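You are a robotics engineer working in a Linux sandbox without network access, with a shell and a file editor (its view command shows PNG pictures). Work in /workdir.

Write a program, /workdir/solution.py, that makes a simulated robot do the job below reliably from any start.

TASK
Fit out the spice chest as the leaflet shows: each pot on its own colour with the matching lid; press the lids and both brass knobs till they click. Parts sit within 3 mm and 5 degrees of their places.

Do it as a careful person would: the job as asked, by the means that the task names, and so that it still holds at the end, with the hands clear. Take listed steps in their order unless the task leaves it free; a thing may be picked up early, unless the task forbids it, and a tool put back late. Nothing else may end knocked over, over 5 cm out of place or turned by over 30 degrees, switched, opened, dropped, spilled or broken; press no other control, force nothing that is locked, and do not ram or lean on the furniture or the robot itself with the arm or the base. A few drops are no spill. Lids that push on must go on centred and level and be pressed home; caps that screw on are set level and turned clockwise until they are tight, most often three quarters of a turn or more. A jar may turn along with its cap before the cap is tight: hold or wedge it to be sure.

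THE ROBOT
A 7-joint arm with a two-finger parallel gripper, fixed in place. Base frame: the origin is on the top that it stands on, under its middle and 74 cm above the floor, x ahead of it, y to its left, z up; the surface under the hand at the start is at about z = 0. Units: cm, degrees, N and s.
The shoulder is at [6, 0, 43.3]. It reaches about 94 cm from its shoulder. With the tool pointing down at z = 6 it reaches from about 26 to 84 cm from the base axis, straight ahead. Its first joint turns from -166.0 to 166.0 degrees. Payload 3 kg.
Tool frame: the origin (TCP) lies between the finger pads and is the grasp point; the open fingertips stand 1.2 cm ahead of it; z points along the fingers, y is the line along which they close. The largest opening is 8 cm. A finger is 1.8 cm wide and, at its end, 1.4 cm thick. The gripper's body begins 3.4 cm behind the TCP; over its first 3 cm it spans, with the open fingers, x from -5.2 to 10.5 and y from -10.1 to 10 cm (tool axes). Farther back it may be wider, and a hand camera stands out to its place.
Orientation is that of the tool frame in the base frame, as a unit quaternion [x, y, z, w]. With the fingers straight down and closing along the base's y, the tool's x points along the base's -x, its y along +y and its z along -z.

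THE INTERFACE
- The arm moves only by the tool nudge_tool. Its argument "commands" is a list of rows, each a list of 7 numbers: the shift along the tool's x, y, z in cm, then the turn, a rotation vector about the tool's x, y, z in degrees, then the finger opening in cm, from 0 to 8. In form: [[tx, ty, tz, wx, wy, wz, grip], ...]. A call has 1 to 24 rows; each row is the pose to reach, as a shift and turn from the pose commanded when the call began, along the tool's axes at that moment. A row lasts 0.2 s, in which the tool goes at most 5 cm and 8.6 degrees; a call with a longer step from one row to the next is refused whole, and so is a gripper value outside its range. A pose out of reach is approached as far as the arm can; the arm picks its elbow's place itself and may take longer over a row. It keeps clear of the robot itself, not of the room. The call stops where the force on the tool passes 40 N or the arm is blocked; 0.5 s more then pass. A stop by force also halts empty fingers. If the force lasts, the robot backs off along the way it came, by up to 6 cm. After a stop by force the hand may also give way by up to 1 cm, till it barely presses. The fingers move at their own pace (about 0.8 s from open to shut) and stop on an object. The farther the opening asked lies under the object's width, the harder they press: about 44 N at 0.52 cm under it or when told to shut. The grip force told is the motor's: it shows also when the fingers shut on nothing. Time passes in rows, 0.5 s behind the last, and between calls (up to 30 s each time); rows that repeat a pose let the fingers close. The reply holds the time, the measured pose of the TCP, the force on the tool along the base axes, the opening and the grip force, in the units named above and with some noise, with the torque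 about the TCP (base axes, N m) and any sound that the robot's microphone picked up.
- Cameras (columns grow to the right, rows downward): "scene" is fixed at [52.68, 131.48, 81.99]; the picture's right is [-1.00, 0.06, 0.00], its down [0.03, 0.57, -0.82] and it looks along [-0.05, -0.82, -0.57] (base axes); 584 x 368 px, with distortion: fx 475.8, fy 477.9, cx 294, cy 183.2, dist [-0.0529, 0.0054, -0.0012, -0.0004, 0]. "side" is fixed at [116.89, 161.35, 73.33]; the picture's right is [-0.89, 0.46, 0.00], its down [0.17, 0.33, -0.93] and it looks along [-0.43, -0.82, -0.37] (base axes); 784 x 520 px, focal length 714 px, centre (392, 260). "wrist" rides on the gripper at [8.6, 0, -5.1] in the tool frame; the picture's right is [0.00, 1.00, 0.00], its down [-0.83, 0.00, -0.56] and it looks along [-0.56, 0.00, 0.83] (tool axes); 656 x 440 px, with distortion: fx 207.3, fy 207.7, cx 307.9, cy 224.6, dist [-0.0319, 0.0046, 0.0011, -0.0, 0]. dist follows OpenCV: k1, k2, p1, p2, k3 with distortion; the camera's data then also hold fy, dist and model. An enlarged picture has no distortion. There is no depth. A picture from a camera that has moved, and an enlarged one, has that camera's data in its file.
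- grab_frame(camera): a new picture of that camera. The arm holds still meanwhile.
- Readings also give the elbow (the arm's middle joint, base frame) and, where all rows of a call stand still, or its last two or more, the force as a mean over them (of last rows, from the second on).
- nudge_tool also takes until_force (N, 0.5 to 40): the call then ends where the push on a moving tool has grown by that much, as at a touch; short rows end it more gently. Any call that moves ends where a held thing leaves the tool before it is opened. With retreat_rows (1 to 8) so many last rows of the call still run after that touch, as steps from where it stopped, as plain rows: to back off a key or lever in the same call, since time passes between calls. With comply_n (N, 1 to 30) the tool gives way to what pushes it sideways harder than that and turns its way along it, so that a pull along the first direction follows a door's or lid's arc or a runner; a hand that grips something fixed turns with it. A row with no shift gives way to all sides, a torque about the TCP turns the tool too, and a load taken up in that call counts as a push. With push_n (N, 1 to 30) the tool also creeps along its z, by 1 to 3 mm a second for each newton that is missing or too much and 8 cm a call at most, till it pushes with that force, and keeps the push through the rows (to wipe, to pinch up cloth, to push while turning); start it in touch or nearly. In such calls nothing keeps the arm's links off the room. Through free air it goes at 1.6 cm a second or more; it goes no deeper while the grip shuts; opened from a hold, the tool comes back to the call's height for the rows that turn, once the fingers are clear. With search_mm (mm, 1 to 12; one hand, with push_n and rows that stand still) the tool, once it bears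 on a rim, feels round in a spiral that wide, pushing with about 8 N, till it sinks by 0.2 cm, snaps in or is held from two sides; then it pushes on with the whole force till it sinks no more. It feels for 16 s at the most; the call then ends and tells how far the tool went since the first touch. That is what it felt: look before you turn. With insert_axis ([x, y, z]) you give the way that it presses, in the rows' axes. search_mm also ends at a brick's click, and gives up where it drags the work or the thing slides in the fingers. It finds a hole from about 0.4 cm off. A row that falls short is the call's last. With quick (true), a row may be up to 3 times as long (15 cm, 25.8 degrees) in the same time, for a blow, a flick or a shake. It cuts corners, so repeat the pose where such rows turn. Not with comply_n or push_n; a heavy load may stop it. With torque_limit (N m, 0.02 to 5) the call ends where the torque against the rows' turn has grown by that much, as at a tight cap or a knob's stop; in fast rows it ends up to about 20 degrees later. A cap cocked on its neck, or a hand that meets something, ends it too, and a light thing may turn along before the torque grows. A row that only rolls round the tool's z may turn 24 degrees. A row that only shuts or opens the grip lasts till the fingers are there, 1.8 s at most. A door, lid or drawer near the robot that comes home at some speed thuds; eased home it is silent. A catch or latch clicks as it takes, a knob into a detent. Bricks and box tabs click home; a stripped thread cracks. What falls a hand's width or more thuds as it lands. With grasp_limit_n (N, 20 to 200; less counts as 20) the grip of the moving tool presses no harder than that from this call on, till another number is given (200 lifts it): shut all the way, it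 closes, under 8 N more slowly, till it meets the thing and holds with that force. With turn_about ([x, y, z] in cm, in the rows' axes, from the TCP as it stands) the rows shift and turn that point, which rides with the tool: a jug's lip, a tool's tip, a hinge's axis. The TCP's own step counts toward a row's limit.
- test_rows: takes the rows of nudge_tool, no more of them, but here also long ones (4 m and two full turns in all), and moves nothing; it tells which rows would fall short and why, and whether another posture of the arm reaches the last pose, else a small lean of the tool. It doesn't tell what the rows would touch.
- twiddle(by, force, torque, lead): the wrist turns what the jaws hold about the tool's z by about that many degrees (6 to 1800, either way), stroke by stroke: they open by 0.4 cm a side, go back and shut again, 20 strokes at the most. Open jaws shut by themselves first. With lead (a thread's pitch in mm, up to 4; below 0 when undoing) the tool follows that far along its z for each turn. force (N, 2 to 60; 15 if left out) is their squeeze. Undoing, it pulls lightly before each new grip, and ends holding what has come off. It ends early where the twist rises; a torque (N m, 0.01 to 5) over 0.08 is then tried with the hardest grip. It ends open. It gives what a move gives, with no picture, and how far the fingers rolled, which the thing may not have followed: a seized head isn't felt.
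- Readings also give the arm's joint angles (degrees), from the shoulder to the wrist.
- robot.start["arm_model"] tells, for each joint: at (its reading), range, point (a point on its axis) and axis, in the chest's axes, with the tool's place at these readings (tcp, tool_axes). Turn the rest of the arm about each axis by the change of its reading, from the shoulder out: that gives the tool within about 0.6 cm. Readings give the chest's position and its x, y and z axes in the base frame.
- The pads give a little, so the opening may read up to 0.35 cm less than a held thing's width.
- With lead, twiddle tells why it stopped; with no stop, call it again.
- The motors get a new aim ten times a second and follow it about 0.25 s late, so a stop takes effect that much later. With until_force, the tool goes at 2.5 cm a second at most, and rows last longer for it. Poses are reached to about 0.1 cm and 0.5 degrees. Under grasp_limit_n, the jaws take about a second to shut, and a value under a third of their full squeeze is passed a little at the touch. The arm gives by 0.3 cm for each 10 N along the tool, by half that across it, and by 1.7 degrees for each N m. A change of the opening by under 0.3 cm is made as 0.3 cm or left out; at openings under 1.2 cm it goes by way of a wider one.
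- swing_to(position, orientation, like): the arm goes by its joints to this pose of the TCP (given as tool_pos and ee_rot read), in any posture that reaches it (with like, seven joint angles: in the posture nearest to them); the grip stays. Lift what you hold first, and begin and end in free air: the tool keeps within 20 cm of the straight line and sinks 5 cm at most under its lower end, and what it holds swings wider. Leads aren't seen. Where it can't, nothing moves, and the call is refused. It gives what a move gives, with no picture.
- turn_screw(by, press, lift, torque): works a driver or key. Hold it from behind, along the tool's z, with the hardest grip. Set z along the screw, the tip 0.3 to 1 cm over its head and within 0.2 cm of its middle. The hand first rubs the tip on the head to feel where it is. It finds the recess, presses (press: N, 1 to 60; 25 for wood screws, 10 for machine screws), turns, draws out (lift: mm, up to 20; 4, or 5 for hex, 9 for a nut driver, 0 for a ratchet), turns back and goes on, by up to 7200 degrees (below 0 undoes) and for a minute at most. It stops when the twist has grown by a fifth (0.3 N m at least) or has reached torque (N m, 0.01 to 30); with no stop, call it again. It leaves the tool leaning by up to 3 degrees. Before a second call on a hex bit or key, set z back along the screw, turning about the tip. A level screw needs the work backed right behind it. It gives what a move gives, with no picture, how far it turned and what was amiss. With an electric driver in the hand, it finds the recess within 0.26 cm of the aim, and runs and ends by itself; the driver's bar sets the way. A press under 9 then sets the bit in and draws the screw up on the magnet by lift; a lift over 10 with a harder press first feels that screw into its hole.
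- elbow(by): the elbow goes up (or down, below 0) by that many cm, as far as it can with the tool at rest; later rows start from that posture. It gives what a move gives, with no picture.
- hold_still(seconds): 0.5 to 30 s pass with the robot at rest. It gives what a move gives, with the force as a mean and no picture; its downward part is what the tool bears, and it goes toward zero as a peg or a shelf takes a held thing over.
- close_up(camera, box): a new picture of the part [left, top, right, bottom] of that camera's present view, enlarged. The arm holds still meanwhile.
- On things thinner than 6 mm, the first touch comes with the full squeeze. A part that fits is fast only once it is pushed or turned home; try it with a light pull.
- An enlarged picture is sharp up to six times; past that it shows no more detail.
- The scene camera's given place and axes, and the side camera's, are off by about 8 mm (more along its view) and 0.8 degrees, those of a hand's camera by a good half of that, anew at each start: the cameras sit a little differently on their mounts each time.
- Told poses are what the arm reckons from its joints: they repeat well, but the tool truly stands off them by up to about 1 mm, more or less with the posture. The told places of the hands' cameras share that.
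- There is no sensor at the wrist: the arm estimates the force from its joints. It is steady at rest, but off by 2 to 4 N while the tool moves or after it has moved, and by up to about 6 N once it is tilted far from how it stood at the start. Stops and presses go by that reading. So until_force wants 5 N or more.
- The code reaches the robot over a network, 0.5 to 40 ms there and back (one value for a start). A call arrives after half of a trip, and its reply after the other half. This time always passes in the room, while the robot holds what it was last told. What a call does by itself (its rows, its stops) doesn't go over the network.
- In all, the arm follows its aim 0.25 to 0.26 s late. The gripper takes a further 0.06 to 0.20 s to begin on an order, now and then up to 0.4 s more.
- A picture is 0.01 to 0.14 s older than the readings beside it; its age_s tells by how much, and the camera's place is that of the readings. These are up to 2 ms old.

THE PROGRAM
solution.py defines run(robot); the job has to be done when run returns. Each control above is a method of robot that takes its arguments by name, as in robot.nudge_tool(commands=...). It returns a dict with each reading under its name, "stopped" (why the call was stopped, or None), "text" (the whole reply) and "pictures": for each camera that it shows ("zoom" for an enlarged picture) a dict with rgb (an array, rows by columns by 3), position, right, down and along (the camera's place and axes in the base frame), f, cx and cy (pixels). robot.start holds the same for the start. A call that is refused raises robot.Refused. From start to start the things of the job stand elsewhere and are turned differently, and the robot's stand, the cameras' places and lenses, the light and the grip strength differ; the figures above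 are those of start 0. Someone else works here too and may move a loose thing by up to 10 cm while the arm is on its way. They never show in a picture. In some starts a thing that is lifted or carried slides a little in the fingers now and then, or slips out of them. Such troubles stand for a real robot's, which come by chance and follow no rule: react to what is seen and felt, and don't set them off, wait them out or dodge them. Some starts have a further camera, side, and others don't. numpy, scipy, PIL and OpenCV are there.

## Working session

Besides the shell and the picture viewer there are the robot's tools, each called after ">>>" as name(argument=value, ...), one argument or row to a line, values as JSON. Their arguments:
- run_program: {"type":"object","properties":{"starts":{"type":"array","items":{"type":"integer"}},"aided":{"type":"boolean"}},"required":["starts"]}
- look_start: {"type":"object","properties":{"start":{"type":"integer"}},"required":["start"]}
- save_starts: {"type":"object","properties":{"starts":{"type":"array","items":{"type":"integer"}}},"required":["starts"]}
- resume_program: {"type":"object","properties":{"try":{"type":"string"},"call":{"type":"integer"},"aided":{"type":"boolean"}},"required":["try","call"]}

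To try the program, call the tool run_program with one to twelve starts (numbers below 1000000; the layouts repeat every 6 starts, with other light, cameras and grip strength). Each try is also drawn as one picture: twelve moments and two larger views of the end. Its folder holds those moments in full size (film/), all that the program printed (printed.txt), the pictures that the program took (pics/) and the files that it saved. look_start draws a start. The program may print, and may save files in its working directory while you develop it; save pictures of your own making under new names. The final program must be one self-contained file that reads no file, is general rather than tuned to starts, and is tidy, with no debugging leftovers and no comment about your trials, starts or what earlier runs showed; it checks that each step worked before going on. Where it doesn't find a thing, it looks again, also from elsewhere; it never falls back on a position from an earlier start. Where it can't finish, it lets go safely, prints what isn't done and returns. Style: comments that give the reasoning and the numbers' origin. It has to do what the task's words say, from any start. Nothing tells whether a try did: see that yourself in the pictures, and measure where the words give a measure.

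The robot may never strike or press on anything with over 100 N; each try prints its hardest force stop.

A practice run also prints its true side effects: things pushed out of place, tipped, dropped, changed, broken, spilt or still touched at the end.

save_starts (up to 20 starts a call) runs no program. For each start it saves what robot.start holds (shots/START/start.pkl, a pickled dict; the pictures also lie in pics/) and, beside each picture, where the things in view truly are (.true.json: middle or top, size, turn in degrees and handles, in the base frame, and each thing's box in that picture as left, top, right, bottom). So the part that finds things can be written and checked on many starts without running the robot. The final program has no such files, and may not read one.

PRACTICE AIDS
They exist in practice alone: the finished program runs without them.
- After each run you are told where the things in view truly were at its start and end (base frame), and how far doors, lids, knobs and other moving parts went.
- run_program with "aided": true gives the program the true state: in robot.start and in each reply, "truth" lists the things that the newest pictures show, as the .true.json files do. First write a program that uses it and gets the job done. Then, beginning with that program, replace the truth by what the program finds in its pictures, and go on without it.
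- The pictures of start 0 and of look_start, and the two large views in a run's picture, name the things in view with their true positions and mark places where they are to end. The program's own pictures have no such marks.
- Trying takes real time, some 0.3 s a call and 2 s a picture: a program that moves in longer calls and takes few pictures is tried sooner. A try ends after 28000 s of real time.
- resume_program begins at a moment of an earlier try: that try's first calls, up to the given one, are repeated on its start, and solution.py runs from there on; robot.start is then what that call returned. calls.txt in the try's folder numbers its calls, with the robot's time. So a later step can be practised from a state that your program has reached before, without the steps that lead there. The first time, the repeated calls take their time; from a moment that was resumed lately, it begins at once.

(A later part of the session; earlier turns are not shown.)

```bash
cd /workdir && cat src/c_arm.py src/d_scene.py
```

```text
# --------------------------------------------------------------------------------------- arm

class Trouble(Exception):
    """A step didn't work out."""


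class Arm:
    """The robot's controls, in terms of poses."""

    def __init__(self, robot):
        self.robot = robot
        model, chest = robot.start["arm_model"], np.array(robot.start["chest position"])
        self.zero, self.limits = np.array(model["at"]), np.array(model["range"])
        self.points = np.array(model["point"]) + chest
        self.axes = model["axis"] / norm(model["axis"], axis=1, keepdims=True)
        self.tcp = frame(model["tcp"] + chest,
                         Rotation.from_matrix(np.transpose(model["tool_axes"])).as_rotvec(degrees=True))
        self.shoulder = self.points[0] * (1, 1, 0)
        self.clicked = False
        self.note(robot.start)
        self.grip = min(self.opening, 8.0)

    def note(self, reply, aim=None):
        """Keeps a reply's readings and the commanded pose, from which rows count. Tells whether the aim was reached."""
        self.pose = frame(reply["tool_pos"], Rotation.from_quat(reply["ee_rot"]).as_rotvec(degrees=True))
        self.joints, self.force = np.array(reply["joint angles"]), np.array(reply["force"])
        self.opening = reply["opening"]
        self.clicked |= any(sound in str(reply.get("heard")) for sound in ("snap", "click"))
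        arrived = aim is not None and not reply["stopped"] and "out of reach" not in reply["text"]
        self.aim = aim if arrived else self.pose
        return arrived

    def forward(self, joints):
        """The tool's pose at these joint angles, with a point on each joint's axis and the axes."""
        link, points, axes = np.eye(4), [], []
        for point, axis, angle in zip(self.points, self.axes, joints - self.zero):
            points.append(apply(link, point))
            axes.append(link[:3, :3] @ axis)
            turn = frame(turn=axis * angle)
            turn[:3, 3] = point - turn[:3, :3] @ point
            link = link @ turn
        return link @ self.tcp, np.array(points), np.array(axes)

    def posture(self, pose):
        """Joint angles for a pose with the elbow up, or None where it is out of comfortable reach."""
        bearing = heading(pose[:3, 3] - self.shoulder)
        low, high = self.limits[:, 0] + 3, self.limits[:, 1] - 3
        low[3] = 32                            # the elbow is straight at 27, and near that it can't steer
        middle = self.limits[6].mean()
        joints = np.array([bearing, 20, 0, 120, 0, 40, middle + wrap(bearing - yaw_of(pose) - middle)])
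        ease = np.array([1, 1, 0.2, 1, 1, 1, 1])           # the third joint would tip the elbow sideways
        for _ in range(40):
            tool, points, axes = self.forward(joints)
            # A turn counts as the arc that it makes at the wrist's distance, 20 cm.
            miss = np.r_[pose[:3, 3] - tool[:3, 3], 20 * tool[:3, :3] @ np.radians(offset(tool, pose)[3:])]
            if norm(miss) < 0.02:
                return joints
            rates = np.r_[np.cross(axes, tool[:3, 3] - points).T, 20 * axes.T] * ease
            step = np.degrees(rates.T @ np.linalg.solve(rates @ rates.T + np.eye(6), miss)) * ease
            joints = np.clip(joints + step * min(1, 20 / np.abs(step).max()), low, high)
        return None

    def strain(self, pose):
        """How awkward a pose is. With the elbow nearly shut or the forearm twisted, the arm drifts into odd postures."""
        joints = self.posture(pose)
        if joints is None:
            return np.inf
        folded, twisted = max(0, joints[3] - 154) / 5, joints[4] / 30
        return folded ** 2 + twisted ** 2 + abs(joints[6] - self.limits[6].mean()) / 500

    def swing(self, pose, joints=None):
        """Goes to a pose by turning all joints evenly. Tells whether it got there."""
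        joints = self.posture(pose) if joints is None else joints
        if joints is None:
            raise Trouble("it is out of reach")
        halfway = (self.joints + joints) / 2
        # A wide arc would stray too far from the straight line, and be refused.
        if abs(joints[0] - self.joints[0]) > 70 and not self.swing(self.forward(halfway)[0], halfway):
            return False
        reply = self.robot.swing_to(position=pose[:3, 3].tolist(), like=joints.tolist(),
                                    orientation=Rotation.from_matrix(pose[:3, :3]).as_quat().tolist())
        return self.note(reply, pose)

    def rows(self, poses):
        return [[*offset(self.aim, pose).tolist(), float(self.grip)] for pose in poses]

    def move(self, *corners, pace=3.0, **options):
        """Goes through the poses in straight lines, by `pace` cm a row at most. Tells whether it got there."""
        path = []
        for start, end in zip((self.aim, *corners), corners):
            step = offset(start, end)
            count = int(max(norm(step[:3]) / pace, norm(step[3:]) / 7)) + 1
            path += [start @ frame(step[:3] * k / count, step[3:] * k / count) for k in range(1, count + 1)]
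        for first in range(0, len(path), 24):
            poses = path[first:first + 24]
            if not self.note(self.robot.nudge_tool(commands=self.rows(poses), **options), poses[-1]):
                return False
        return True

    def settle(self, pose):
        """Comes to a pose in free air. The joints stick in small steps, but come true to 0.2 mm out of a slow descent."""
        self.move(raised(pose, 0.5), pace=1.5)
        self.move(pose, pose, pace=0.1)
        self.aim = self.pose                   # so the next move makes good whatever is missing

    def can_reach(self, pose):
        return "would fall short" not in self.robot.test_rows(commands=self.rows([pose]))

    def set_grip(self, grip, **options):
        self.grip = grip
        return self.move(self.aim, **options)

    @property
    def hand(self):
        return Thing(hand_shape(round(self.opening, 1)), self.pose)


class Camera:
    """The hand camera. `error` leads from its told pose to its true one."""

    def __init__(self, arm):
        self.arm, self.error = arm, np.eye(4)
        self.whole = arm.robot.start["pictures"]["wrist"]
        self.mount = inverse(arm.pose) @ self.told(self.whole)

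    @staticmethod
    def told(picture):
        axes = np.transpose([picture["right"], picture["down"], picture["along"]])
        return frame(picture["position"], Rotation.from_matrix(axes).as_rotvec(degrees=True))

    @property
    def eye(self):
        return (self.arm.pose @ self.mount @ self.error)[:3, 3]

    def look(self, *things):
        """A new picture, enlarged to the things if any are given."""
        lens = Lens(self.whole, self.arm.pose @ self.mount @ self.error)
        box = None
        if things:
            pixels = lens.project(np.vstack([thing.skin for thing in things]))
            low, high = pixels.min(axis=0), pixels.max(axis=0)
            # Past six times an enlarged picture gains no detail.
            half = max(1.4 * ((high - low) / lens.size).max(), 1 / 6) * lens.size / 2
            if half[0] < 0.4 * lens.size[0]:
                middle = np.clip((low + high) / 2, half, lens.size - half)
                box = np.r_[middle - half, middle + half].astype(int).tolist()
        robot = self.arm.robot
        reply = robot.close_up(camera="wrist", box=box) if box else robot.grab_frame(camera="wrist")
        picture = reply["pictures"]["zoom" if box else "wrist"]
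        return View(picture, self.told(picture) @ self.error, self.arm.hand)

    def calibrate(self, sightings):
        """Finds the error that makes all views agree on one level base, and returns the base's pose.

        Each sighting is a view and the pose that the base seemed to have in it.
        """
        points, start = BASE.edges[::12, :3], sightings[0][1]

        def base(values):
            return upright(*start[:2, 3], 0, yaw_of(start)) @ upright(*values[6:])

        def misses(values):
            # The camera sits within some 0.5 cm and 0.5 degrees of its told place, the table at z = 0.
            rows = [0.05 * values[:6], values[8:9] * 2]
            for view, seeming in sightings:
                seen = apply(inverse(view.camera) @ seeming, points)
                due = apply(inverse(self.told(view.picture) @ frame(values[:3], values[3:6])) @ base(values), points)
                rows.append((seen / norm(seen, axis=1, keepdims=True) * norm(due, axis=1, keepdims=True) - due).ravel())
            return np.concatenate(rows)

        result = least_squares(misses, np.zeros(10), loss="soft_l1", f_scale=0.05)
        if result.fun.std() > 0.08:
            raise Trouble("the views of the base don't agree")
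        self.error = frame(result.x[:3], result.x[3:6])
        return base(result.x)


# ------------------------------------------------------------------------------------- scene

# The leaflet's order of the colours, with each one's red, green and blue against a mid grey.
COLOURS = {"brown": (0.85, 0.5, 0.35), "yellow": (1.6, 1.15, 0.2), "red": (1.4, 0.3, 0.25),
           "black": (0.35, 0.35, 0.35), "green": (0.4, 0.85, 0.35), "white": (1.7, 1.6, 1.5)}

FACES = {POT: ring(1.5, 3.0), LID: ring(1.6, 0.9)}      # where a pot's or lid's colour is read

# Shares of an outline that meet edges: a true fit has 0.6 to 0.9, a chance one under 0.45.
FAINT, PLAIN = 0.4, 0.53

# Where the survey looks from: bearing from the work, distance from the shoulder's axis, lean.
# Far out it keeps to the work's own bearing, since walls may stand to either side.
OUTLOOKS = [(0, 48, 22), (8, 73, 12), (-35, 38, 30), (-70, 38, 30), (25, 38, 30), (-4, 74, 8),
            (0, 36, 40), (20, 70, 15), (-45, 45, 15), (65, 38, 30)]
OUTLOOK_HEIGHT = 31                           # over the leaflet's top, which is at 27


def tint(rgb, grey=1.0):
    """Brightness and two measures of hue against a grey; a sheen shortens these, but keeps their direction."""
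    red, green, blue = np.log(np.divide(rgb, grey) + 0.1)
    hue = np.array([red - green, (red + green) / 2 - blue])
    return np.r_[np.max([red, green, blue]), hue / (norm(hue) + 0.25)]


def name_colours(tints, colours):
    """The best way to give each tint another of the colours."""
    costs = [[norm(seen - tint(COLOURS[colour])) ** 2 for colour in colours] for seen in tints]
    return [colours[column] for column in linear_sum_assignment(costs)[1]]


def read_tint(view, pose, face, grey, lightness=1.0):
    """The tint of a face against the grey round it, which takes out the light's strength and cast."""
    face, grey = (np.median(view.colours(apply(pose, edges[:, :3])), axis=0) for edges in (face, grey))
    return tint(face, (grey + 1) / lightness)


def sight_base(view, middle, span):
    """The pose that the base seems to have to a camera that may sit 2 cm off along its view."""
    fits = [fit(view, BASE, guess, FREE, 0.8)
            for foot in (-1.8, -0.9, 0, 0.9, 1.8) for guess in guesses(view, BASE, middle, span, foot, 2)]
    if fits:
        pose, score, shown = fit(view, BASE, max(fits, key=lambda result: result[1])[0], FREE, 0.3)
        if score > PLAIN and shown > 0.7:
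            return pose
    return None


class Scene:
    """Where the things are, and the ways of finding that out."""

    def __init__(self, arm):
        self.arm, self.camera = arm, Camera(arm)
        self.stand, self.leaflet = Thing(STAND, np.eye(4)), Thing(LEAFLET, name="leaflet")
        self.base, self.cover = Thing(BASE, name="base"), Thing(COVER, name="cover")
        self.dividers = [Thing(LONG, name="long divider"), Thing(SHORT, name="first short divider"),
                         Thing(SHORT, name="second short divider")]
        self.pots = {colour: Thing(POT, name=f"{colour} pot") for colour in COLOURS}
        self.lids = {colour: Thing(LID, name=f"{colour} lid") for colour in COLOURS}
        self.knobs = [Thing(KNOB, name="first knob"), Thing(KNOB, name="second knob")]
        # Large things come first, so that their details aren't taken for small ones.
        self.things = [self.stand, self.base, self.leaflet, self.cover,
                       *self.dividers, *self.lids.values(), *self.pots.values(), *self.knobs]
        self.bearing, self.spots, self.tints = 0.0, {}, {}
        self.rack, self.fitted, self.free_spots = [], [], []

    def known(self, *but):
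        return [thing for thing in self.things if thing.pose is not None and thing not in but]

    def missing(self):
        return [thing for thing in self.things if thing.pose is None]

    def overlook(self, bearing, distance, lean):
        """Rises straight up, swings to an outlook and takes a picture there."""
        arm, bearing = self.arm, np.clip(bearing, -110, 110)       # the stand's post is at 138
        if arm.pose[2, 3] < OUTLOOK_HEIGHT - 1:
            arm.move(raised(arm.aim, OUTLOOK_HEIGHT - arm.aim[2, 3]))
        arm.swing(hand_pose(arm.shoulder + distance * toward(bearing) + OUTLOOK_HEIGHT * UP, bearing, lean))
        return self.camera.look()

    def find_base(self):
        """A first sighting of the base; the search starts where the room's camera is aimed."""
        room = self.arm.robot.start["pictures"]["scene"]
        aim = room["position"] - room["along"] * room["position"][2] / room["along"][2]
        for turn, distance, lean in OUTLOOKS:
            view = self.overlook(heading(aim - self.arm.shoulder) + turn, distance, lean)
            pose = sight_base(view, view.eye, 28)
            if pose is not None:
                return view, pose
        raise Trouble("the base isn't to be seen")

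    def calibrate(self):
        """Looks at the base from several sides. That shows how the camera sits, and the spots' colours."""
        sightings = [self.find_base()]
        self.base.pose = self.camera.calibrate(sightings)
        middle = self.base.pose[:3, 3]
        self.bearing = heading(middle - self.arm.shoulder)
        for turn, lean, height in ((0, 0, 16), (-80, 20, 19), (0, 34, 17), (80, 20, 19), (160, 10, 18)):
            self.arm.swing(hand_pose(middle + height * UP, self.bearing + turn, lean))
            view = self.camera.look(self.base)
            pose = sight_base(view, middle, 3)
            if pose is None:
                raise Trouble("the base isn't where it was")
            sightings.append((view, nearest(BASE, pose, self.base.pose)))
            self.base.pose = self.camera.calibrate(sightings)
        tints = [np.median([read_tint(view, pose, ring(1.3, FLOOR, *spot), ring(2.3, FLOOR, *spot), 1.2)
                            for view, pose in sightings], axis=0) for spot in SPOTS]
        self.spots = dict(zip(name_colours(tints, list(COLOURS)), SPOTS))

    def is_free(self, thing):
        """Whether a thing could stand there without being inside a known one."""
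        points = np.vstack([thing.skin, *(apply(thing.pose, solid.pose[:3, 3]) for solid in thing.shape.solids)])
        return all(other.distance(points).min() > -0.15 for other in self.known(thing)
                   if apart(thing.pose, other.pose) < thing.shape.radius + other.shape.radius)

    def search(self, view, shape):
        """Finds missing things of one shape in a picture; each is proved in an enlarged one."""
        foot = RACK_FLOOR if shape in (LONG, SHORT) else 0
        reach, least_shown = (1.5, 0.4) if shape is LEAFLET else (0.5, 0.7)
        fits = [fit(view, shape, guess, STANDING, reach, self.known())
                for guess in guesses(view, shape, view.eye, 34, foot, 20, self.known())]
        for pose, score, shown in sorted(fits, key=lambda result: -result[1]):
            wanted = [thing for thing in self.missing() if thing.shape is shape]
            if wanted and score > 0.3 and shown > least_shown and self.is_free(Thing(shape, pose)):
                close = self.camera.look(Thing(shape, pose))
                pose, score, _ = fit(close, shape, pose, others=self.known())
                if score > PLAIN:
                    wanted[0].pose = pose
                    if shape in FACES:
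                        self.tints[wanted[0]] = read_tint(close, pose, FACES[shape], ring(4.5, 0))

    def survey(self, *needed):
        """Looks from one outlook after another till nothing is missing."""
        sought = self.missing()
        for turn, distance, lean in OUTLOOKS:
            if not self.missing():
                break
            view = self.overlook(self.bearing + turn, distance, lean)
            sought += self.review(view)
            for shape in dict.fromkeys(thing.shape for thing in self.missing()):
                self.search(view, shape)
        # Pots and lids were entered as they came; comparing them all tells best which is which.
        for kind in (self.pots, self.lids):
            found = {colour: thing for colour, thing in kind.items() if thing in sought and thing.pose is not None}
            poses, tints = [thing.pose for thing in found.values()], [self.tints[thing] for thing in found.values()]
            colours = [colour for colour, thing in kind.items() if thing in sought]
            for thing in found.values():
                thing.pose = None
            for colour, pose in zip(name_colours(tints, colours) if found else (), poses):
                kind[colour].pose = pose
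        for thing in needed:
            if thing.pose is None:
                raise Trouble(f"the {thing.name} isn't to be seen")

    def review(self, view):
        """Strikes out the loose things that a picture ought to show but doesn't, and returns them."""
        gone = []
        for thing in self.known(self.stand, self.leaflet, self.base, *self.rack, *self.fitted):
            if apart(thing.pose, view.camera) < 30:
                _, score, shown = fit(view, thing.shape, thing.pose, others=self.known(thing))
                if shown > 0.8 and score < FAINT and not self.locate(thing):
                    thing.pose = None
                    gone.append(thing)
        return gone

    def locate(self, thing, give=STANDING, reach=0.6):
        """Corrects a thing's pose from a new picture. False if that ought to show it there, but doesn't."""
        pose, score, shown = best_fit(self.camera.look(thing), thing.shape, thing.pose, give, reach, self.known(thing))
        if score > FAINT and shown > 0.2:
            thing.pose = pose
        return score > FAINT or shown <= 0.2

    def vacate(self, shape, pose):
        """Notes what a part leaves behind: its stretch of the rack, or a spot of bare table."""
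        spot = upright(*pose[:2, 3], 0, yaw_of(pose))
        if shape in (LONG, SHORT):
            self.rack.append(Thing(RACK, spot))
            self.things.append(self.rack[-1])
        elif shape is not KNOB:
            self.free_spots.append(spot)
```

```bash
cd /workdir && cat src/b_vision.py dev/wrap.py; cat lg sm sh; cat dev/lib.py dev/show.py dev/plantest.py
```

```text
# ------------------------------------------------------------------------------------ vision

class Lens:
    """The projection of a picture, with the camera's pose (axes: right, down, along)."""

    def __init__(self, picture, camera):
        self.camera = camera
        self.size = np.array(picture["rgb"].shape[1::-1])
        self.focal = np.array([picture["f"], picture.get("fy", picture["f"])])
        self.centre = np.array([picture["cx"], picture["cy"]]) - 0.5
        self.dist = np.array(picture.get("dist", np.zeros(5)), float)

    @property
    def eye(self):
        return self.camera[:3, 3]

    def project(self, points):
        local = apply(inverse(self.camera), points)
        depth = np.maximum(local[..., 2], 0.4 * norm(local[..., :2], axis=-1) + 1e-6)
        x, y = local[..., 0] / depth, local[..., 1] / depth
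        k1, k2, p1, p2, k3 = self.dist
        r = x * x + y * y
        gain = 1 + r * (k1 + r * (k2 + r * k3))
        bent = [x * gain + 2 * p1 * x * y + p2 * (r + 2 * x * x), y * gain + p1 * (r + 2 * y * y) + 2 * p2 * x * y]
        return np.stack(bent, -1) * self.focal + self.centre

    def frames(self, pixels):
        return ((pixels > 3) & (pixels < self.size - 4)).all(axis=-1)


class View(Lens):
    """One picture of the hand camera; `hand` is the hand as it stood in it."""

    def __init__(self, picture, camera, hand):
        super().__init__(picture, camera)
        self.picture, self.hand = picture, hand
        self.rgb = picture["rgb"].astype(np.float32)
        # Taken against the brightness round it, an edge is as strong in the shade as in the light.
        smooth = cv2.GaussianBlur(self.rgb, (0, 0), 0.7) + 25
        self.tones = np.log(smooth)
        self.slopes = [slope / cv2.GaussianBlur(smooth, (0, 0), 7) for slope in slopes(smooth)]
        # Most of a picture is plain, so its median slope is the camera's grain.
        self.grain = 0.006 + 1.5 * np.median(norm(self.slopes[0][::4, ::4], axis=2))

    def shows(self, points, others=()):
        """Which points lie in the picture, hidden neither by the hand nor by the other things."""
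        shown = self.frames(self.project(points)) & ~self.hand.shape.hides(self.hand.pose, points, self.eye, 0.05)
        for other in others:
            shown &= ~other.shape.hides(other.pose, points, self.eye, -0.02)
        return shown

    def colours(self, points):
        return sample(self.rgb, self.project(points)[None])[0]

    def normals(self, edges):
        """Where edges lie in the picture, and the unit vectors across them."""
        pixels = self.project(edges[..., :3])
        along = self.project(edges[..., :3] + 0.01 * edges[..., 3:]) - pixels
        return pixels, along[..., ::-1] * (1, -1) / (norm(along, axis=-1, keepdims=True) + 1e-12)

    def crossings(self, pixels, normals, width):
        """The picture's edges up to `width` pixels along each normal: distances and weights (0 to 1)."""
        steps = np.arange(-np.ceil(width) - 1, np.ceil(width) + 1.1, 0.5)
        places = pixels[:, None] + normals[:, None] * steps[:, None]
        sideways = (normals[:, ::-1] * (1, -1))[:, None]
        dx, dy = (sum(sample(slope, places + k * sideways, cv2.INTER_CUBIC) for k in (-1.2, 0, 1.2)) / 3
                  for slope in self.slopes)
        nx, ny = normals[:, :1, None], normals[:, 1:, None]
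        across, along = norm(dx * nx + dy * ny, axis=2), norm(dx * ny - dy * nx, axis=2)[:, 1:-1]
        before, here, after = across[:, :-2], across[:, 1:-1], across[:, 2:]
        peak = (here > before) & (here >= after)
        vertex = 0.25 * (before - after) / np.minimum(before - 2 * here + after, -1e-9)
        return steps[1:-1] + peak * vertex, peak * here ** 2 / (here ** 2 + 4 * along ** 2 + self.grain ** 2)


def slopes(image):
    return [cv2.Sobel(image, cv2.CV_32F, dx, 1 - dx) / 8 for dx in (1, 0)]


def sample(image, pixels, method=cv2.INTER_LINEAR):
    return cv2.remap(image, pixels.astype(np.float32), None, method, borderMode=cv2.BORDER_REPLICATE)


# How far a fit may shift and turn a thing about its own axes (standard deviations).
STANDING = (3, 3, 0.001, 0.001, 0.001, 10)
NEARLY_STANDING = (1, 1, 0.1, 0.3, 0.3, 3)
NEARLY_LEVEL = (1, 1, 0.03, 0.001, 0.001, 3)
FREE = (1, 1, 0.5, 5, 5, 5)


def fit(view, shape, pose, give=STANDING, reach=0.5, others=(), pivot=None):
    """Draws a shape's outline onto the picture's edges, from up to `reach` cm off.

    `give` holds for the axes of `pivot`, else for the shape's own. Returns the pose, the share
    of the outline that met an edge, and the share of the outline that was in view.
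    """
    pivot = pose @ frame((0, 0, shape.key)) if pivot is None else pivot
    local, change, stiffness = inverse(pivot) @ pose, np.zeros(6), np.diag(1 / np.square(give))
    for width in (reach, reach / 3):
        edges = shape.outline(pose, view.eye)
        shown = view.shows(edges[:, :3], others)
        if shown.sum() < 12:
            return pose, 0.0, 0.0
        edges = edges[shown]
        points = edges[:, :3]
        pixels, normals = view.normals(edges)
        rates = np.stack([((view.project(points + 0.01 * axis) - pixels) * normals).sum(axis=1) / 0.01
                          for axis in pivot[:3, :3].T], axis=1)
        scale = np.median(norm(rates, axis=1))
        rates = np.c_[rates, np.radians(np.cross(apply(inverse(pivot), points) - change[:3], rates))]
        sharp = 0.6 + 0.015 * scale                    # the blur, and 0.15 mm of error in the sizes
        wide = max(width * scale, 3 * sharp)
        distances, weights = view.crossings(pixels, normals, wide)
        step = np.zeros(6)
        # Each point is drawn to all edges near it, ever more narrowly; points with none drop out.
        for spread in np.geomspace(wide / 2, sharp, 8).tolist() + [sharp] * 3:
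            pull = weights * np.exp(-0.5 * ((distances - (rates @ step)[:, None]) / spread) ** 2)
            total = pull.sum(axis=1) + 1e-9
            weighted = rates.T * total / (total + 0.3) / (2 * spread) ** 2
            step = np.linalg.solve(weighted @ rates + stiffness,
                                   weighted @ ((pull * distances).sum(axis=1) / total) - stiffness @ change)
        change = change + step
        pose = pivot @ frame(change[:3], change[3:]) @ local
    return pose, pull.max(axis=1).mean(), shown.mean()


def best_fit(view, shape, pose, give=STANDING, reach=0.5, others=(), pivot=None):
    """The best of several fits, since a shadow or a rim's second edge can trap a single one."""
    fits = [fit(view, shape, pose, give, reach, others, pivot)]
    shift = (fits[0][0] - pose)[:3, 3] * (1, 1, 0)
    fits += [fit(view, shape, frame(shift + reach / 3 * toward(angle)) @ pose, give, reach / 3, others, pivot)
             for angle in range(0, 360, 60)]
    return max(fits, key=lambda result: result[1])


def by_edges(view, shape, middle, span, foot):
    """Rows of (match, x, y, yaw) where the picture has edges like the shape's key outline.

    The picture is laid onto the level plane of that outline, where it has its true size
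    wherever it stands. Edge directions are compared as doubled angles, so it doesn't matter
    which side is the brighter.
    """
    cell = 0.3 if shape.radius > 12 else 0.2
    rim = int(shape.radius / cell) + 2
    plane = level_grid(middle, int(span / cell) + rim, cell, foot + shape.key)
    pixels = view.project(plane)
    dx, dy = slopes(sample(view.tones, pixels))
    weight = view.frames(pixels) / ((dx * dx + dy * dy).sum(axis=2) + np.float32(2 * view.grain) ** 2)
    fields = [cv2.GaussianBlur(part.sum(axis=2) * weight, (0, 0), 0.8) for part in (dx * dx - dy * dy, 2 * dx * dy)]
    key = shape.edges[np.abs(shape.edges[:, 2] - shape.key) < 0.01]
    found = []
    for yaw in np.arange(0, shape.period or 1, 2.5):
        x, y, _, tx, ty, _ = moved(upright(0, 0, 0, yaw), key).T
        match = 0
        for field, values in zip(fields, (ty * ty - tx * tx, -2 * tx * ty)):
            kernel = np.zeros((2 * rim + 1, 2 * rim + 1), np.float32)
            np.add.at(kernel, (np.rint(y / cell).astype(int) + rim, np.rint(x / cell).astype(int) + rim), values)
            match = match + cv2.matchTemplate(field, kernel, cv2.TM_CCORR) / len(key)
        rows, columns = np.nonzero((match == cv2.dilate(match, np.ones((7, 7)))) & (match > 0.12))
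        found += [(match[r, c], *plane[r + rim, c + rim, :2], yaw) for r, c in zip(rows, columns)]
    return found


def by_patch(view, shape, middle, span, foot):
    """Rows of (contrast, x, y, yaw) where the shape's patch stands out from even surroundings."""
    mix, inside, outside = shape.patch
    tone, centre, cell = view.tones @ np.float32(mix), inside.mean(axis=0), min(0.8, shape.radius / 4)
    places = level_grid(middle, int(span / cell), cell, foot + centre[2])
    pixels = view.project(places)
    # Only places with the right tone are worth trying; OpenCV takes up to 32767 rows of them.
    places = places[view.frames(pixels) & (sample(tone, pixels) > np.quantile(tone, 0.3) + 0.15)]
    places = places[::len(places) // 32000 + 1]
    found = []
    for yaw in np.arange(0, shape.period or 1, 5) if len(places) else ():
        turn = upright(0, 0, 0, yaw)
        inner, outer = (sample(tone, view.project(places[:, None] + apply(turn, points - centre)))
                        for points in (inside, outside))
        contrast = inner.mean(axis=1) - inner.std(axis=1) - outer.mean(axis=1) - outer.std(axis=1)
        found += [(contrast[i], *(places[i] - apply(turn, centre))[:2], yaw) for i in np.flatnonzero(contrast > 0.15)]
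    return found


def level_grid(middle, count, cell, z):
    axis = np.arange(-count, count + 1) * cell
    return np.stack(np.broadcast_arrays(middle[0] + axis, middle[1] + axis[:, None], z), -1)


def guesses(view, shape, middle, span, foot, count, others=()):
    """The likeliest upright poses of a shape within `span` of `middle`."""
    found = sorted((by_patch if shape.patch else by_edges)(view, shape, middle, span, foot), reverse=True)
    if found and others and not shape.period:
        # A round outline is some known thing's if the sight line through it ends on that thing.
        sights = np.c_[np.array(found)[:, 1:3], np.full(len(found), shape.key)] - view.eye
        ends = view.eye - sights * view.eye[2] / sights[:, 2:]
        taken = np.any([other.shape.hides(other.pose, ends, view.eye, 0) for other in others], axis=0)
        found = [row for row, is_taken in zip(found, taken) if not is_taken]
    poses = [upright(x, y, foot, yaw) for _, x, y, yaw in found[:15 * count]]
    if not shape.patch:
        # The rest of the outline tells the thing from others that share some of its lines.
        poses.sort(key=lambda pose: -likeness(view, shape, pose))
    kept = []
    for pose in poses:
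        if all(apart(pose, other) > 1.2 or abs(wrap(yaw_of(pose) - yaw_of(other), shape.period or 1)) > 8
               for other in kept):
            kept.append(pose)
        if len(kept) == count:
            break
    return kept


def likeness(view, shape, pose):
    """A quick measure of how much of the outline has an edge within a few pixels."""
    pixels, normals = view.normals(shape.outline(pose, view.eye)[::3])
    inside = view.frames(pixels)
    return (view.crossings(pixels, normals, 2)[1].max(axis=1) ** 2 * inside).sum() / max(inside.sum(), 0.6 * len(inside))


def fit_held(view, shape, pose):
    """The pose of a part in the fingers, and whether it has slid or tipped from the given one."""
    tool = view.hand.pose
    pads = upright(*apply(tool, (0, 0, 0.5)), yaw_of(tool))
    firm = best_fit(view, shape, pose, (0.08, 0.1, 0.05, 0.3, 0.3, 1), 0.2, pivot=pads)
    give = (0.5, 0.2, 0.5, 2, 8, 3)
    fits = [fit(view, shape, pads @ frame((0, 0, -drop), (0, pitch, 0)) @ inverse(pads) @ pose, give, 0.3, pivot=pads)
            for drop in (-0.3, 0, 0.3, 0.6, 0.9) for pitch in (0, -5, 5, -11, 11, -18, 18, -26, 26)]
    fits.sort(key=lambda result: -result[1])
    loose = max((fit(view, shape, result[0], give, 0.15, pivot=pads) for result in fits[:5]), key=lambda result: result[1])
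    # Along the sight line a small part is seen poorly, so it has to fit clearly better to count as slid.
    slid = loose[1] > max(firm[1] + 0.08, PLAIN)
    log('   firm %.2f loose %.2f' % (firm[1], loose[1]), 'v%d' % view.n, 'SLID' * int(slid))
    return (loose if slid else firm)[0], slid


def wood_end(view, pose, start, due):
    """Where the plain wood of a divider's top stops: at the first sharp edge from `start` on, else at `due`."""
    xs = np.linspace(start, due + 4 * np.sign(due), 3000)
    points = apply(pose, np.outer(xs, (1, 0, 0)) + DIVIDER_HEIGHT * UP)
    way = np.cumsum(norm(np.gradient(view.project(points), axis=0), axis=1) * view.shows(points))
    picks = np.searchsorted(way, np.arange(0.5, way[-1], 0.5))         # two to a pixel
    if len(picks) < 8:
        return due
    colours = np.mean([view.colours(points[picks] + y * pose[:3, 1]) for y in np.linspace(-0.15, 0.15, 21)], axis=0)
    # Taking off the slope at a coarser scale leaves out soft shadows.
    fine, coarse = (norm(np.gradient(cv2.GaussianBlur(np.log(colours[None] + 25), (0, 0), blur)[0], axis=0), axis=1)
                    for blur in (2, 12))
    slope = 2 * (fine - coarse)
    peaks = (slope >= np.roll(slope, 1)) & (slope > np.roll(slope, -1)) & (slope > 0.03)
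    return xs[picks[peaks.argmax()]] if peaks.any() else due


def fit_held_divider(look, shape, pose, eye):
    """The pose of a divider that the camera sees from just over one end, from a picture of each end.

    The ends are too short to count in a fit, so they are sought apart. The top's width gives the
    near end's height. The sight line to the far end (or notch) is flat: if that seems farther
    off than it can be, it stands higher.
    """
    sign = np.sign(apply(inverse(pose), eye)[0])
    near, far = sign * np.array([9.85, -3.0] if shape is LONG else [6.6, -6.6])
    near_view, far_view = (look(Thing(STRETCH, pose @ upright(x, 0))) for x in (near - 0.5 * sign, far))
    end, near_part, far_part = upright(near, 0, DIVIDER_HEIGHT), upright(near - sign, 0), upright(far + sign, 0)

    def errors(pose):
        """How far the near end lies farther out, aside and higher than it would at that pose, and the far end higher."""
        seen = fit(near_view, STRETCH, pose @ near_part, (0.001, 0.2, 1, 0.001, 0.001, 0.001), 0.25)[0]
        _, aside, higher = offset(pose @ near_part, seen)[:3]
        out = wood_end(near_view, pose @ upright(0, aside), near - 1.5 * sign, near) - near
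        pose = pose @ upright(out, aside)
        (eye_x, _, eye_z), (pads_x, _, pads_z) = apply(
            inverse(pose @ upright(0, 0, DIVIDER_HEIGHT)), [eye, apply(far_view.hand.pose, (-1.5, 0, -0.2))])
        seeming = wood_end(far_view, pose, eye_x + (pads_x - eye_x) * eye_z / (eye_z - pads_z), far)
        return out, aside, higher, eye_z * (seeming - far) / (seeming - eye_x)

    out, aside, higher, rise = errors(pose)
    log('   near %.2f far %.2f' % (higher, rise))
    # Bevelled edges make the near end's height unsure by 2 mm, so small changes are passed over.
    for _ in range(3 if abs(higher) > 0.35 or abs(rise) > 0.13 else 0):
        pose = pose @ upright(out, aside, higher)
        pose = pose @ end @ frame(turn=(0, np.degrees(errors(pose)[3] / (near - far)), 0)) @ inverse(end)
        out, aside, higher, _ = errors(pose)
    pose = pose @ upright(out, aside)
    return fit(far_view, STRETCH, pose @ far_part, (0.001,) * 5 + (1,), 0.25, pivot=pose @ end)[0] @ inverse(far_part)

# ======== dev wrapper
import pickle, time, traceback, os
np.set_printoptions(precision=2, suppress=True, linewidth=220)
def log(*a):
    with open('log.txt','a') as f: print(*a,file=f)
def P(p):
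    if p is None: return 'None'
    if p[2,2]<0: return '(%.2f %.2f %.2f y%.1f l%.1f)'%(*p[:3,3],wrap(yaw_of(p)),np.degrees(np.arcsin(p[2,0])))
    return '(%.2f %.2f %.2f y%.2f t%.1f)'%(*p[:3,3],wrap(yaw_of(p)),tilt_of(p))
def _nm(s): return next((k for k,v in globals().items() if v is s),'?')
_V=[]; _F=[]
_vi=View.__init__
def _vinit(self,picture,camera,hand):
    _vi(self,picture,camera,hand); self.n=len(_V)
    _V.append(dict({k:v for k,v in picture.items() if k!='rgb'},png=cv2.imencode('.png',picture['rgb'])[1],camera=camera,tool=hand.pose,opening=_R.op))
View.__init__=_vinit
def _wrapfit(_fit):
  def fit(view,shape,pose,*a,**k):
    r=_fit(view,shape,pose,*a,**k)
    who=[f.name for f in traceback.extract_stack(limit=4)][:-1]; who=[w for w in who if w[0]!='<'][-1]
    if who=='best_fit' or who=='fit_held' and _fit.__name__=='fit': return r
    kk=dict(zip(('give','reach','others','pivot'),a),**k); kk['others']=[(_nm(o.shape),o.pose) for o in kk.get('others',())]
    _F.append((view.n,_nm(shape),pose,kk,r,who))
    if not(who in('fit_held','fit_held_divider') or who in('search','sight_base') and (view.dist.any() or who=='sight_base') or who=='review' and (r[1]>.45 or r[2]<.8)): log('   fit v%d'%view.n,who,_nm(shape),P(r[0]),'s%.2f v%.2f'%r[1:],'d',offset(pose,r[0]))
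    return r
  return fit
fit=_wrapfit(fit); best_fit=_wrapfit(best_fit)
class _Rob:
    def __init__(s,r): s.r=r; s.start=r.start; s.Refused=r.Refused; s.op=8; s.n=0
    def __getattr__(s,name):
        def f(**k):
            s.n+=1
            try: r=getattr(s.r,name)(**k)
            except s.Refused as e: log('  #%d REFUSED'%s.n,name,e); raise
            if 'tool_pos' in r and name not in('grab_frame','close_up'):
                s.op=r['opening']; p=frame(r['tool_pos'],Rotation.from_quat(r['ee_rot']).as_rotvec(degrees=True))
                ex={a:b for a,b in r.items() if not a.startswith(('joints allow','mean ','stop')) and a not in('stopped','text','time_s','tool_pos','ee_rot','force','moment','opening','gripper_force','joint angles','elbow','chest position','chest axes','pictures','truth')}
                log('  #%d'%s.n,name[:5],len(k.get('commands',())),{a:b for a,b in k.items() if a not in('commands','position','orientation','like')} or '',P(p),'F',r['force'],'M',r['moment'],'op',r['opening'],r['gripper_force'],'t',r['time_s'],np.round(r['joint angles']).astype(int) if name=='swing_to' else '',(r['stopped'] or '').replace('stopped in ','').replace('the force on the tool changed by as much','touch')[:44],ex or '')
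                with open('texts.txt','a') as g: print('#%d'%s.n,r['text'],file=g)
            elif name=='test_rows': log('  #%d test'%s.n,r['text'][:150])
            return r
        return f
_run=run
def run(robot):
    global _R
    _R=_Rob(robot); t=time.time()
    try: _run(_R)
    except Exception: log(traceback.format_exc()); print(traceback.format_exc().splitlines()[-1])
    log('real %.0f cpu %.0f views %d'%(time.time()-t,time.process_time(),len(_V)))
    for i in range(0,len(_V),20): pickle.dump(_V[i:i+20],open('views%03d.pkl'%i,'wb'))
    pickle.dump(_F,open('fits.pkl','wb'))
#!/bin/bash
cat $(ls -d /workdir/runs/*_start$1 | tail -1)/${2:-log.txt}
#!/bin/bash
/workdir/lg $1 | grep -E '^(PLAN|MISS|LEDGE|LEFT|SEATED|TROUBLE|NOTE)' | awk '/^MISS/{printf "M%.0f ",$2*100;next} /^LEDGE/{printf "L%s ",$3;next} /^LEFT/{printf "left%s,%s ",$2,$3;next} /^PLAN/{printf "P%s ",$NF;next} {print}' | tr -s ' '
#!/bin/bash
sed -e "s/{'until_force': np.float64(\([0-9]*\)[.0-9]*)}/u\1/" -e "s/{'until_force': \([0-9]*\)[.0-9]*}/u\1/" -e 's/ as was asked; the commanded.*line,\?//' -e 's/ as was asked; the commanded *//' -e 's/ t [0-9.]* / /' -e 's/, / /g' -e 's/ M \[[^]]*\]//' | tr -s ' ' | cut -c1-${1:-150}
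import pickle,time,json,sys,glob
exec(''.join(open(f).read() for f in sorted(glob.glob('/workdir/src/*.py'))))
from mlib import save
np.set_printoptions(precision=2,suppress=True,linewidth=200)
def P(p):
    if p[2,2]<0: return '(%.2f %.2f %.2f y%.1f l%.1f)'%(*p[:3,3],wrap(yaw_of(p)),np.degrees(np.arcsin(p[2,0])))
    return '(%.2f %.2f %.2f y%.2f t%.1f)'%(*p[:3,3],wrap(yaw_of(p)),tilt_of(p))
def log(*a): print(*a)
View.n=0
class Run:
    def __init__(s,d):
        s.d=sorted(glob.glob(f'/workdir/runs/*_start{d}'))[-1] if '_' not in str(d) else '/workdir/runs/'+d
        s.F=pickle.load(open(s.d+'/fits.pkl','rb')); s.c={}
    def view(s,n):
        k=n//20*20
        if k not in s.c: s.c[k]=pickle.load(open(s.d+'/views%03d.pkl'%k,'rb'))
        p=s.c[k][n-k]; return View(dict(p,rgb=cv2.imdecode(p['png'],1)),p['camera'],Thing(hand_shape(round(p['opening'],1)),p['tool']))
    def args(s,f): return dict(f[3],others=[Thing(globals()[a],b) for a,b in f[3]['others']])
def draw(v,items,txt='',gain=1.3):
    im=np.clip(v.rgb*gain,0,255).astype(np.uint8)
    for sh,p,t,oth in items:
        e=sh.outline(p,v.eye); e=e[v.shows(e[:,:3],oth)]
        for u in v.project(e[:,:3]): cv2.circle(im,(int(round(u[0])),int(round(u[1]))),0 if v.dist.any() else 1,(0,255,255),-1)
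        cv2.putText(im,t,tuple(int(a) for a in v.project(p[:3,3])),0,.5,(255,0,255))
    cv2.putText(im,txt,(4,16),0,.6,(255,255,0),2)
    return im
# show.py NCOL scale start:view[,view] ...   (suffix r = raw)
from lib import *
import lib
ims=[]
for a in sys.argv[3:]:
    s,vs=a.split(':'); R=Run(s)
    for n in vs.split(','):
        raw=n.endswith('r'); n=int(n.rstrip('r')); last={}
        for f in R.F:
            if f[0]==n and f[1]!='?': last[(f[1],tuple((f[4][0][:2,3]/3).round()))]=f
        im=draw(R.view(n),[] if raw else [(getattr(lib,f[1]),f[4][0],'%s %.2f'%(f[1],f[4][1]),R.args(f)['others']) for f in last.values()],f'{s}:{n}')
        ims.append(cv2.resize(im,None,fx=float(sys.argv[2]),fy=float(sys.argv[2]),interpolation=cv2.INTER_AREA))
save('a',ims,int(sys.argv[1]))
import lib
from lib import *
from t1 import mk
import t1,os
FAST=os.environ.get('FAST')
lib.log=lambda *a:print(*a) if 'knob' in a[1] else None
for s in map(int,sys.argv[1:]):
    class Rb: start=pickle.load(open(f'shots/{s}/start.pkl','rb'))
    job=Job(Rb); S=job.scene
    T={(t['name'],str(t['centre'])):t for c in glob.glob(f'shots/{s}/pics/*.true.json') for t in json.load(open(c))['things']}.values()
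    sh=iter(S.dividers[1:])
    for t in T:
        n=t['name']; yaw=[v for k,v in t.items() if 'yaw' in k or 'turn' in k][0]
        th=S.base if 'base' in n else S.cover if 'cover' in n else S.dividers[0] if 'long' in n else next(sh) if 'short' in n else (S.lids if 'lid' in n else S.pots)[n.split()[0]]
        th.pose=upright(*t['centre'][:2],.5*('divider' in n),yaw)
    L=pickle.load(open(f'runs/004_start{s}/log.pkl','rb')); v=mk(L[3])
    b=sight_base(v,S.base.pose[:3,3],3); v.camera=S.base.pose@inverse(nearest(BASE,b,S.base.pose))@v.camera
    S.leaflet.pose=fit(v,LEAFLET,guesses(v,LEAFLET,v.eye,40,0,1)[0],reach=1.5)[0]
    for k,p in zip(S.knobs+[S.lids['yellow']],{0:[(19.5,7.5),(31,-15),(28,-8)],1:[(-2.9,-21.8),(-6.2,-27.4),(2.7,-26.1)],2:[(19.6,-11.4),(25.8,-12.9),(27.8,-6.8)],3:[(16.5,6.6),(26,-15.5),(28,-8)],4:[(15.5,6),(16.8,-5),(28,-8)],5:[(6.9,-14.8),(9.3,-36.4),(10,-24)]}[s%6]): k.pose=upright(*p)
    S.spots=dict(red=(-6.5,3.25),yellow=(0,3.25),brown=(6.5,3.25),white=(-6.5,-3.25),green=(0,-3.25),black=(6.5,-3.25))
    out=[]; t0=time.time()
    for th,an,pl in job.steps():
        seat=an.pose@pl
        if th.shape in (POT,LID) and FAST: th.pose=seat; continue
        try:
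            g,h=job.plan(th,seat); g=th.pose@g; c,seat=job.placings(th,h,seat); op=HANDLING[th.shape].opening
            out.append('%s l%.0f%s c%.2f/%.2f'%(th.name,np.degrees(np.arcsin(g[2,0])),' roll%.0f'%np.degrees(g[2,1]) if th.shape.period else '',job.crowding(g,op,th),job.crowding(seat@inverse(h),op,th)))
        except Trouble as e: out.append(th.name+' FAIL')
        th.pose=seat
    print(s,'%.0fs'%(time.time()-t0),'; '.join(out))
```

```bash
cd /workdir && ./lg 14 | tail -52 | ./sh 190
```

```text
 #553 nudge 1 (49.66 20.53 11.07 y39.2 l-0.0) F [-0.2 -1.3 -0.4] op 3.84 0.1 
 #554 nudge 3 (49.61 20.60 17.92 y39.2 l-0.0) F [0.0 -1.2 -1.6] op 3.84 0.1 
 fit v260 locate COVER (49.70 20.48 4.09 y39.03 t0.2) s0.74 v0.89 d [-0.04 -0.01 -0.04 0.06 0.2 0.18]
SEATED cover [-0.04 -0.01 -0.04 0.06 0.2 0.18]
PLAN first knob (25.80 -12.84 -0.00 y0.00 t0.0) [19.73 20.9 ] (25.81 -12.89 1.79 y-75.0 l10.0)
 #556 nudge 1 (49.63 20.59 17.87 y38.7 l0.0) F [0.3 -1.5 -1.7] op 3.25 0.1 
 way 0
 #557 swing 0 (26.13 -14.07 8.69 y-75.1 l10.1) F [0.6 -1.4 -0.9] op 3.25 0.1 [-39 23 15 164 71 2 -21] 
 fit v262 locate KNOB (25.72 -12.86 -0.00 y-0.01 t0.0) s0.68 v1.00 d [-0.08 -0.02 -0. 0. 0. -0.01]
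 #560 test every row is in reach
 #561 nudge 15 u12 (25.73 -12.92 1.79 y-74.9 l10.2) F [1.4 -1.4 -0.7] op 3.25 0.0 
 fit v263 locate KNOB (25.77 -12.88 -0.09 y-0.01 t0.0) s0.76 v1.00 d [ 0.05 -0.01 -0.09 0.04 -0. -0. ]
 #563 nudge 1 (25.73 -12.93 1.79 y-74.9 l10.1) F [1.2 -1.5 -0.8] op 1.65 40.4 
 firm 0.73 loose 0.80 v264 
HOLD [0.04 0.02 0.05 0.02 0.05 0.01] (25.72 -12.82 -0.04 y0.09 t0.1)
 #565 nudge 6 (26.02 -14.08 9.10 y-74.8 l10.2) F [0.6 -1.7 -2.1] op 1.65 40.0 
 firm 0.66 loose 0.79 v265 SLID
HOLD [-0.3 0.05 0.31 0.05 -2.09 0.01] (26.12 -14.31 6.95 y0.18 t1.9)
 way 0
 #567 swing 0 (38.95 11.85 14.90 y-141.2 l12.1) F [1.2 -1.7 -1.9] op 1.65 39.8 [ 8 14 3 168 -20 -14 -187] 
 firm 0.81 loose 0.82 v266 
HOLD [ 0.07 0.01 -0. 0. -0. 0.02] (38.90 11.74 12.77 y-66.27 t0.1)
 fit v267 locate COVER (49.78 20.49 4.11 y38.96 t0.0) s0.87 v0.52 d [ 0.06 -0.05 -0.01 0. 0. -0.07]
 #570 nudge 1 (40.05 12.76 14.89 y-141.2 l12.1) F [-0.2 -1.3 -2.2] op 1.65 40.9 
 #571 nudge 5 (40.09 12.73 8.90 y-141.2 l12.1) F [1.2 -2.0 -1.3] op 1.65 40.1 
 #572 nudge 6 (40.10 12.74 8.43 y-141.2 l12.1) F [0.8 -2.5 -1.4] op 1.65 40.1 
 firm 0.63 loose 0.66 v268 
HOLD [ 0.03 0.01 0.02 0.01 0.05 -0.02] (40.03 12.61 6.27 y-66.23 t0.1)
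MISS 0.038 [-0.01 0.03 -1.76 -0.1 0.04 -0.04]
 #574 nudge 11 u9 (40.10 12.72 7.78 y-141.2 l12.1) F [0.0 -2.3 1.5] op 1.65 40.0 
 firm 0.55 loose 0.55 v269 
HOLD [-0. 0.01 0.02 0.01 0. 0. ] (40.01 12.56 5.61 y-66.25 t0.1)
LEDGE 1.4 -0.30
 #576 nudge 3 u9 (40.11 12.74 7.74 y-141.2 l12.1) F [0.6 -1.4 -2.1] op 1.65 40.2 row 3: touchpos 
 firm 0.51 loose 0.49 v270 
HOLD [-0.01 0.03 -0. 0.02 -0.01 -0.01] (40.01 12.57 5.59 y-66.24 t0.1)
LEFT 1.08
Traceback (most recent call last):
 File "solution.py" line 1310 in run
 try: _run(_R)
 ~~~~^^^^
 File "solution.py" line 1262 in run
 job.put(anchor place)
 ~~~~~~~^^^^^^^^^^^^^^^
 File "solution.py" line 1206 in put
 self.sink(anchor.pose @ place how.ledges)
 ~~~~~~~~~^^^^^^^^^^^^^^^^^^^^^^^^^^^^^^^^^
 File "solution.py" line 1179 in sink
 raise Trouble("it won't go down")
<run_path>.Trouble: it won't go down

real 758 cpu 170 views 271
```

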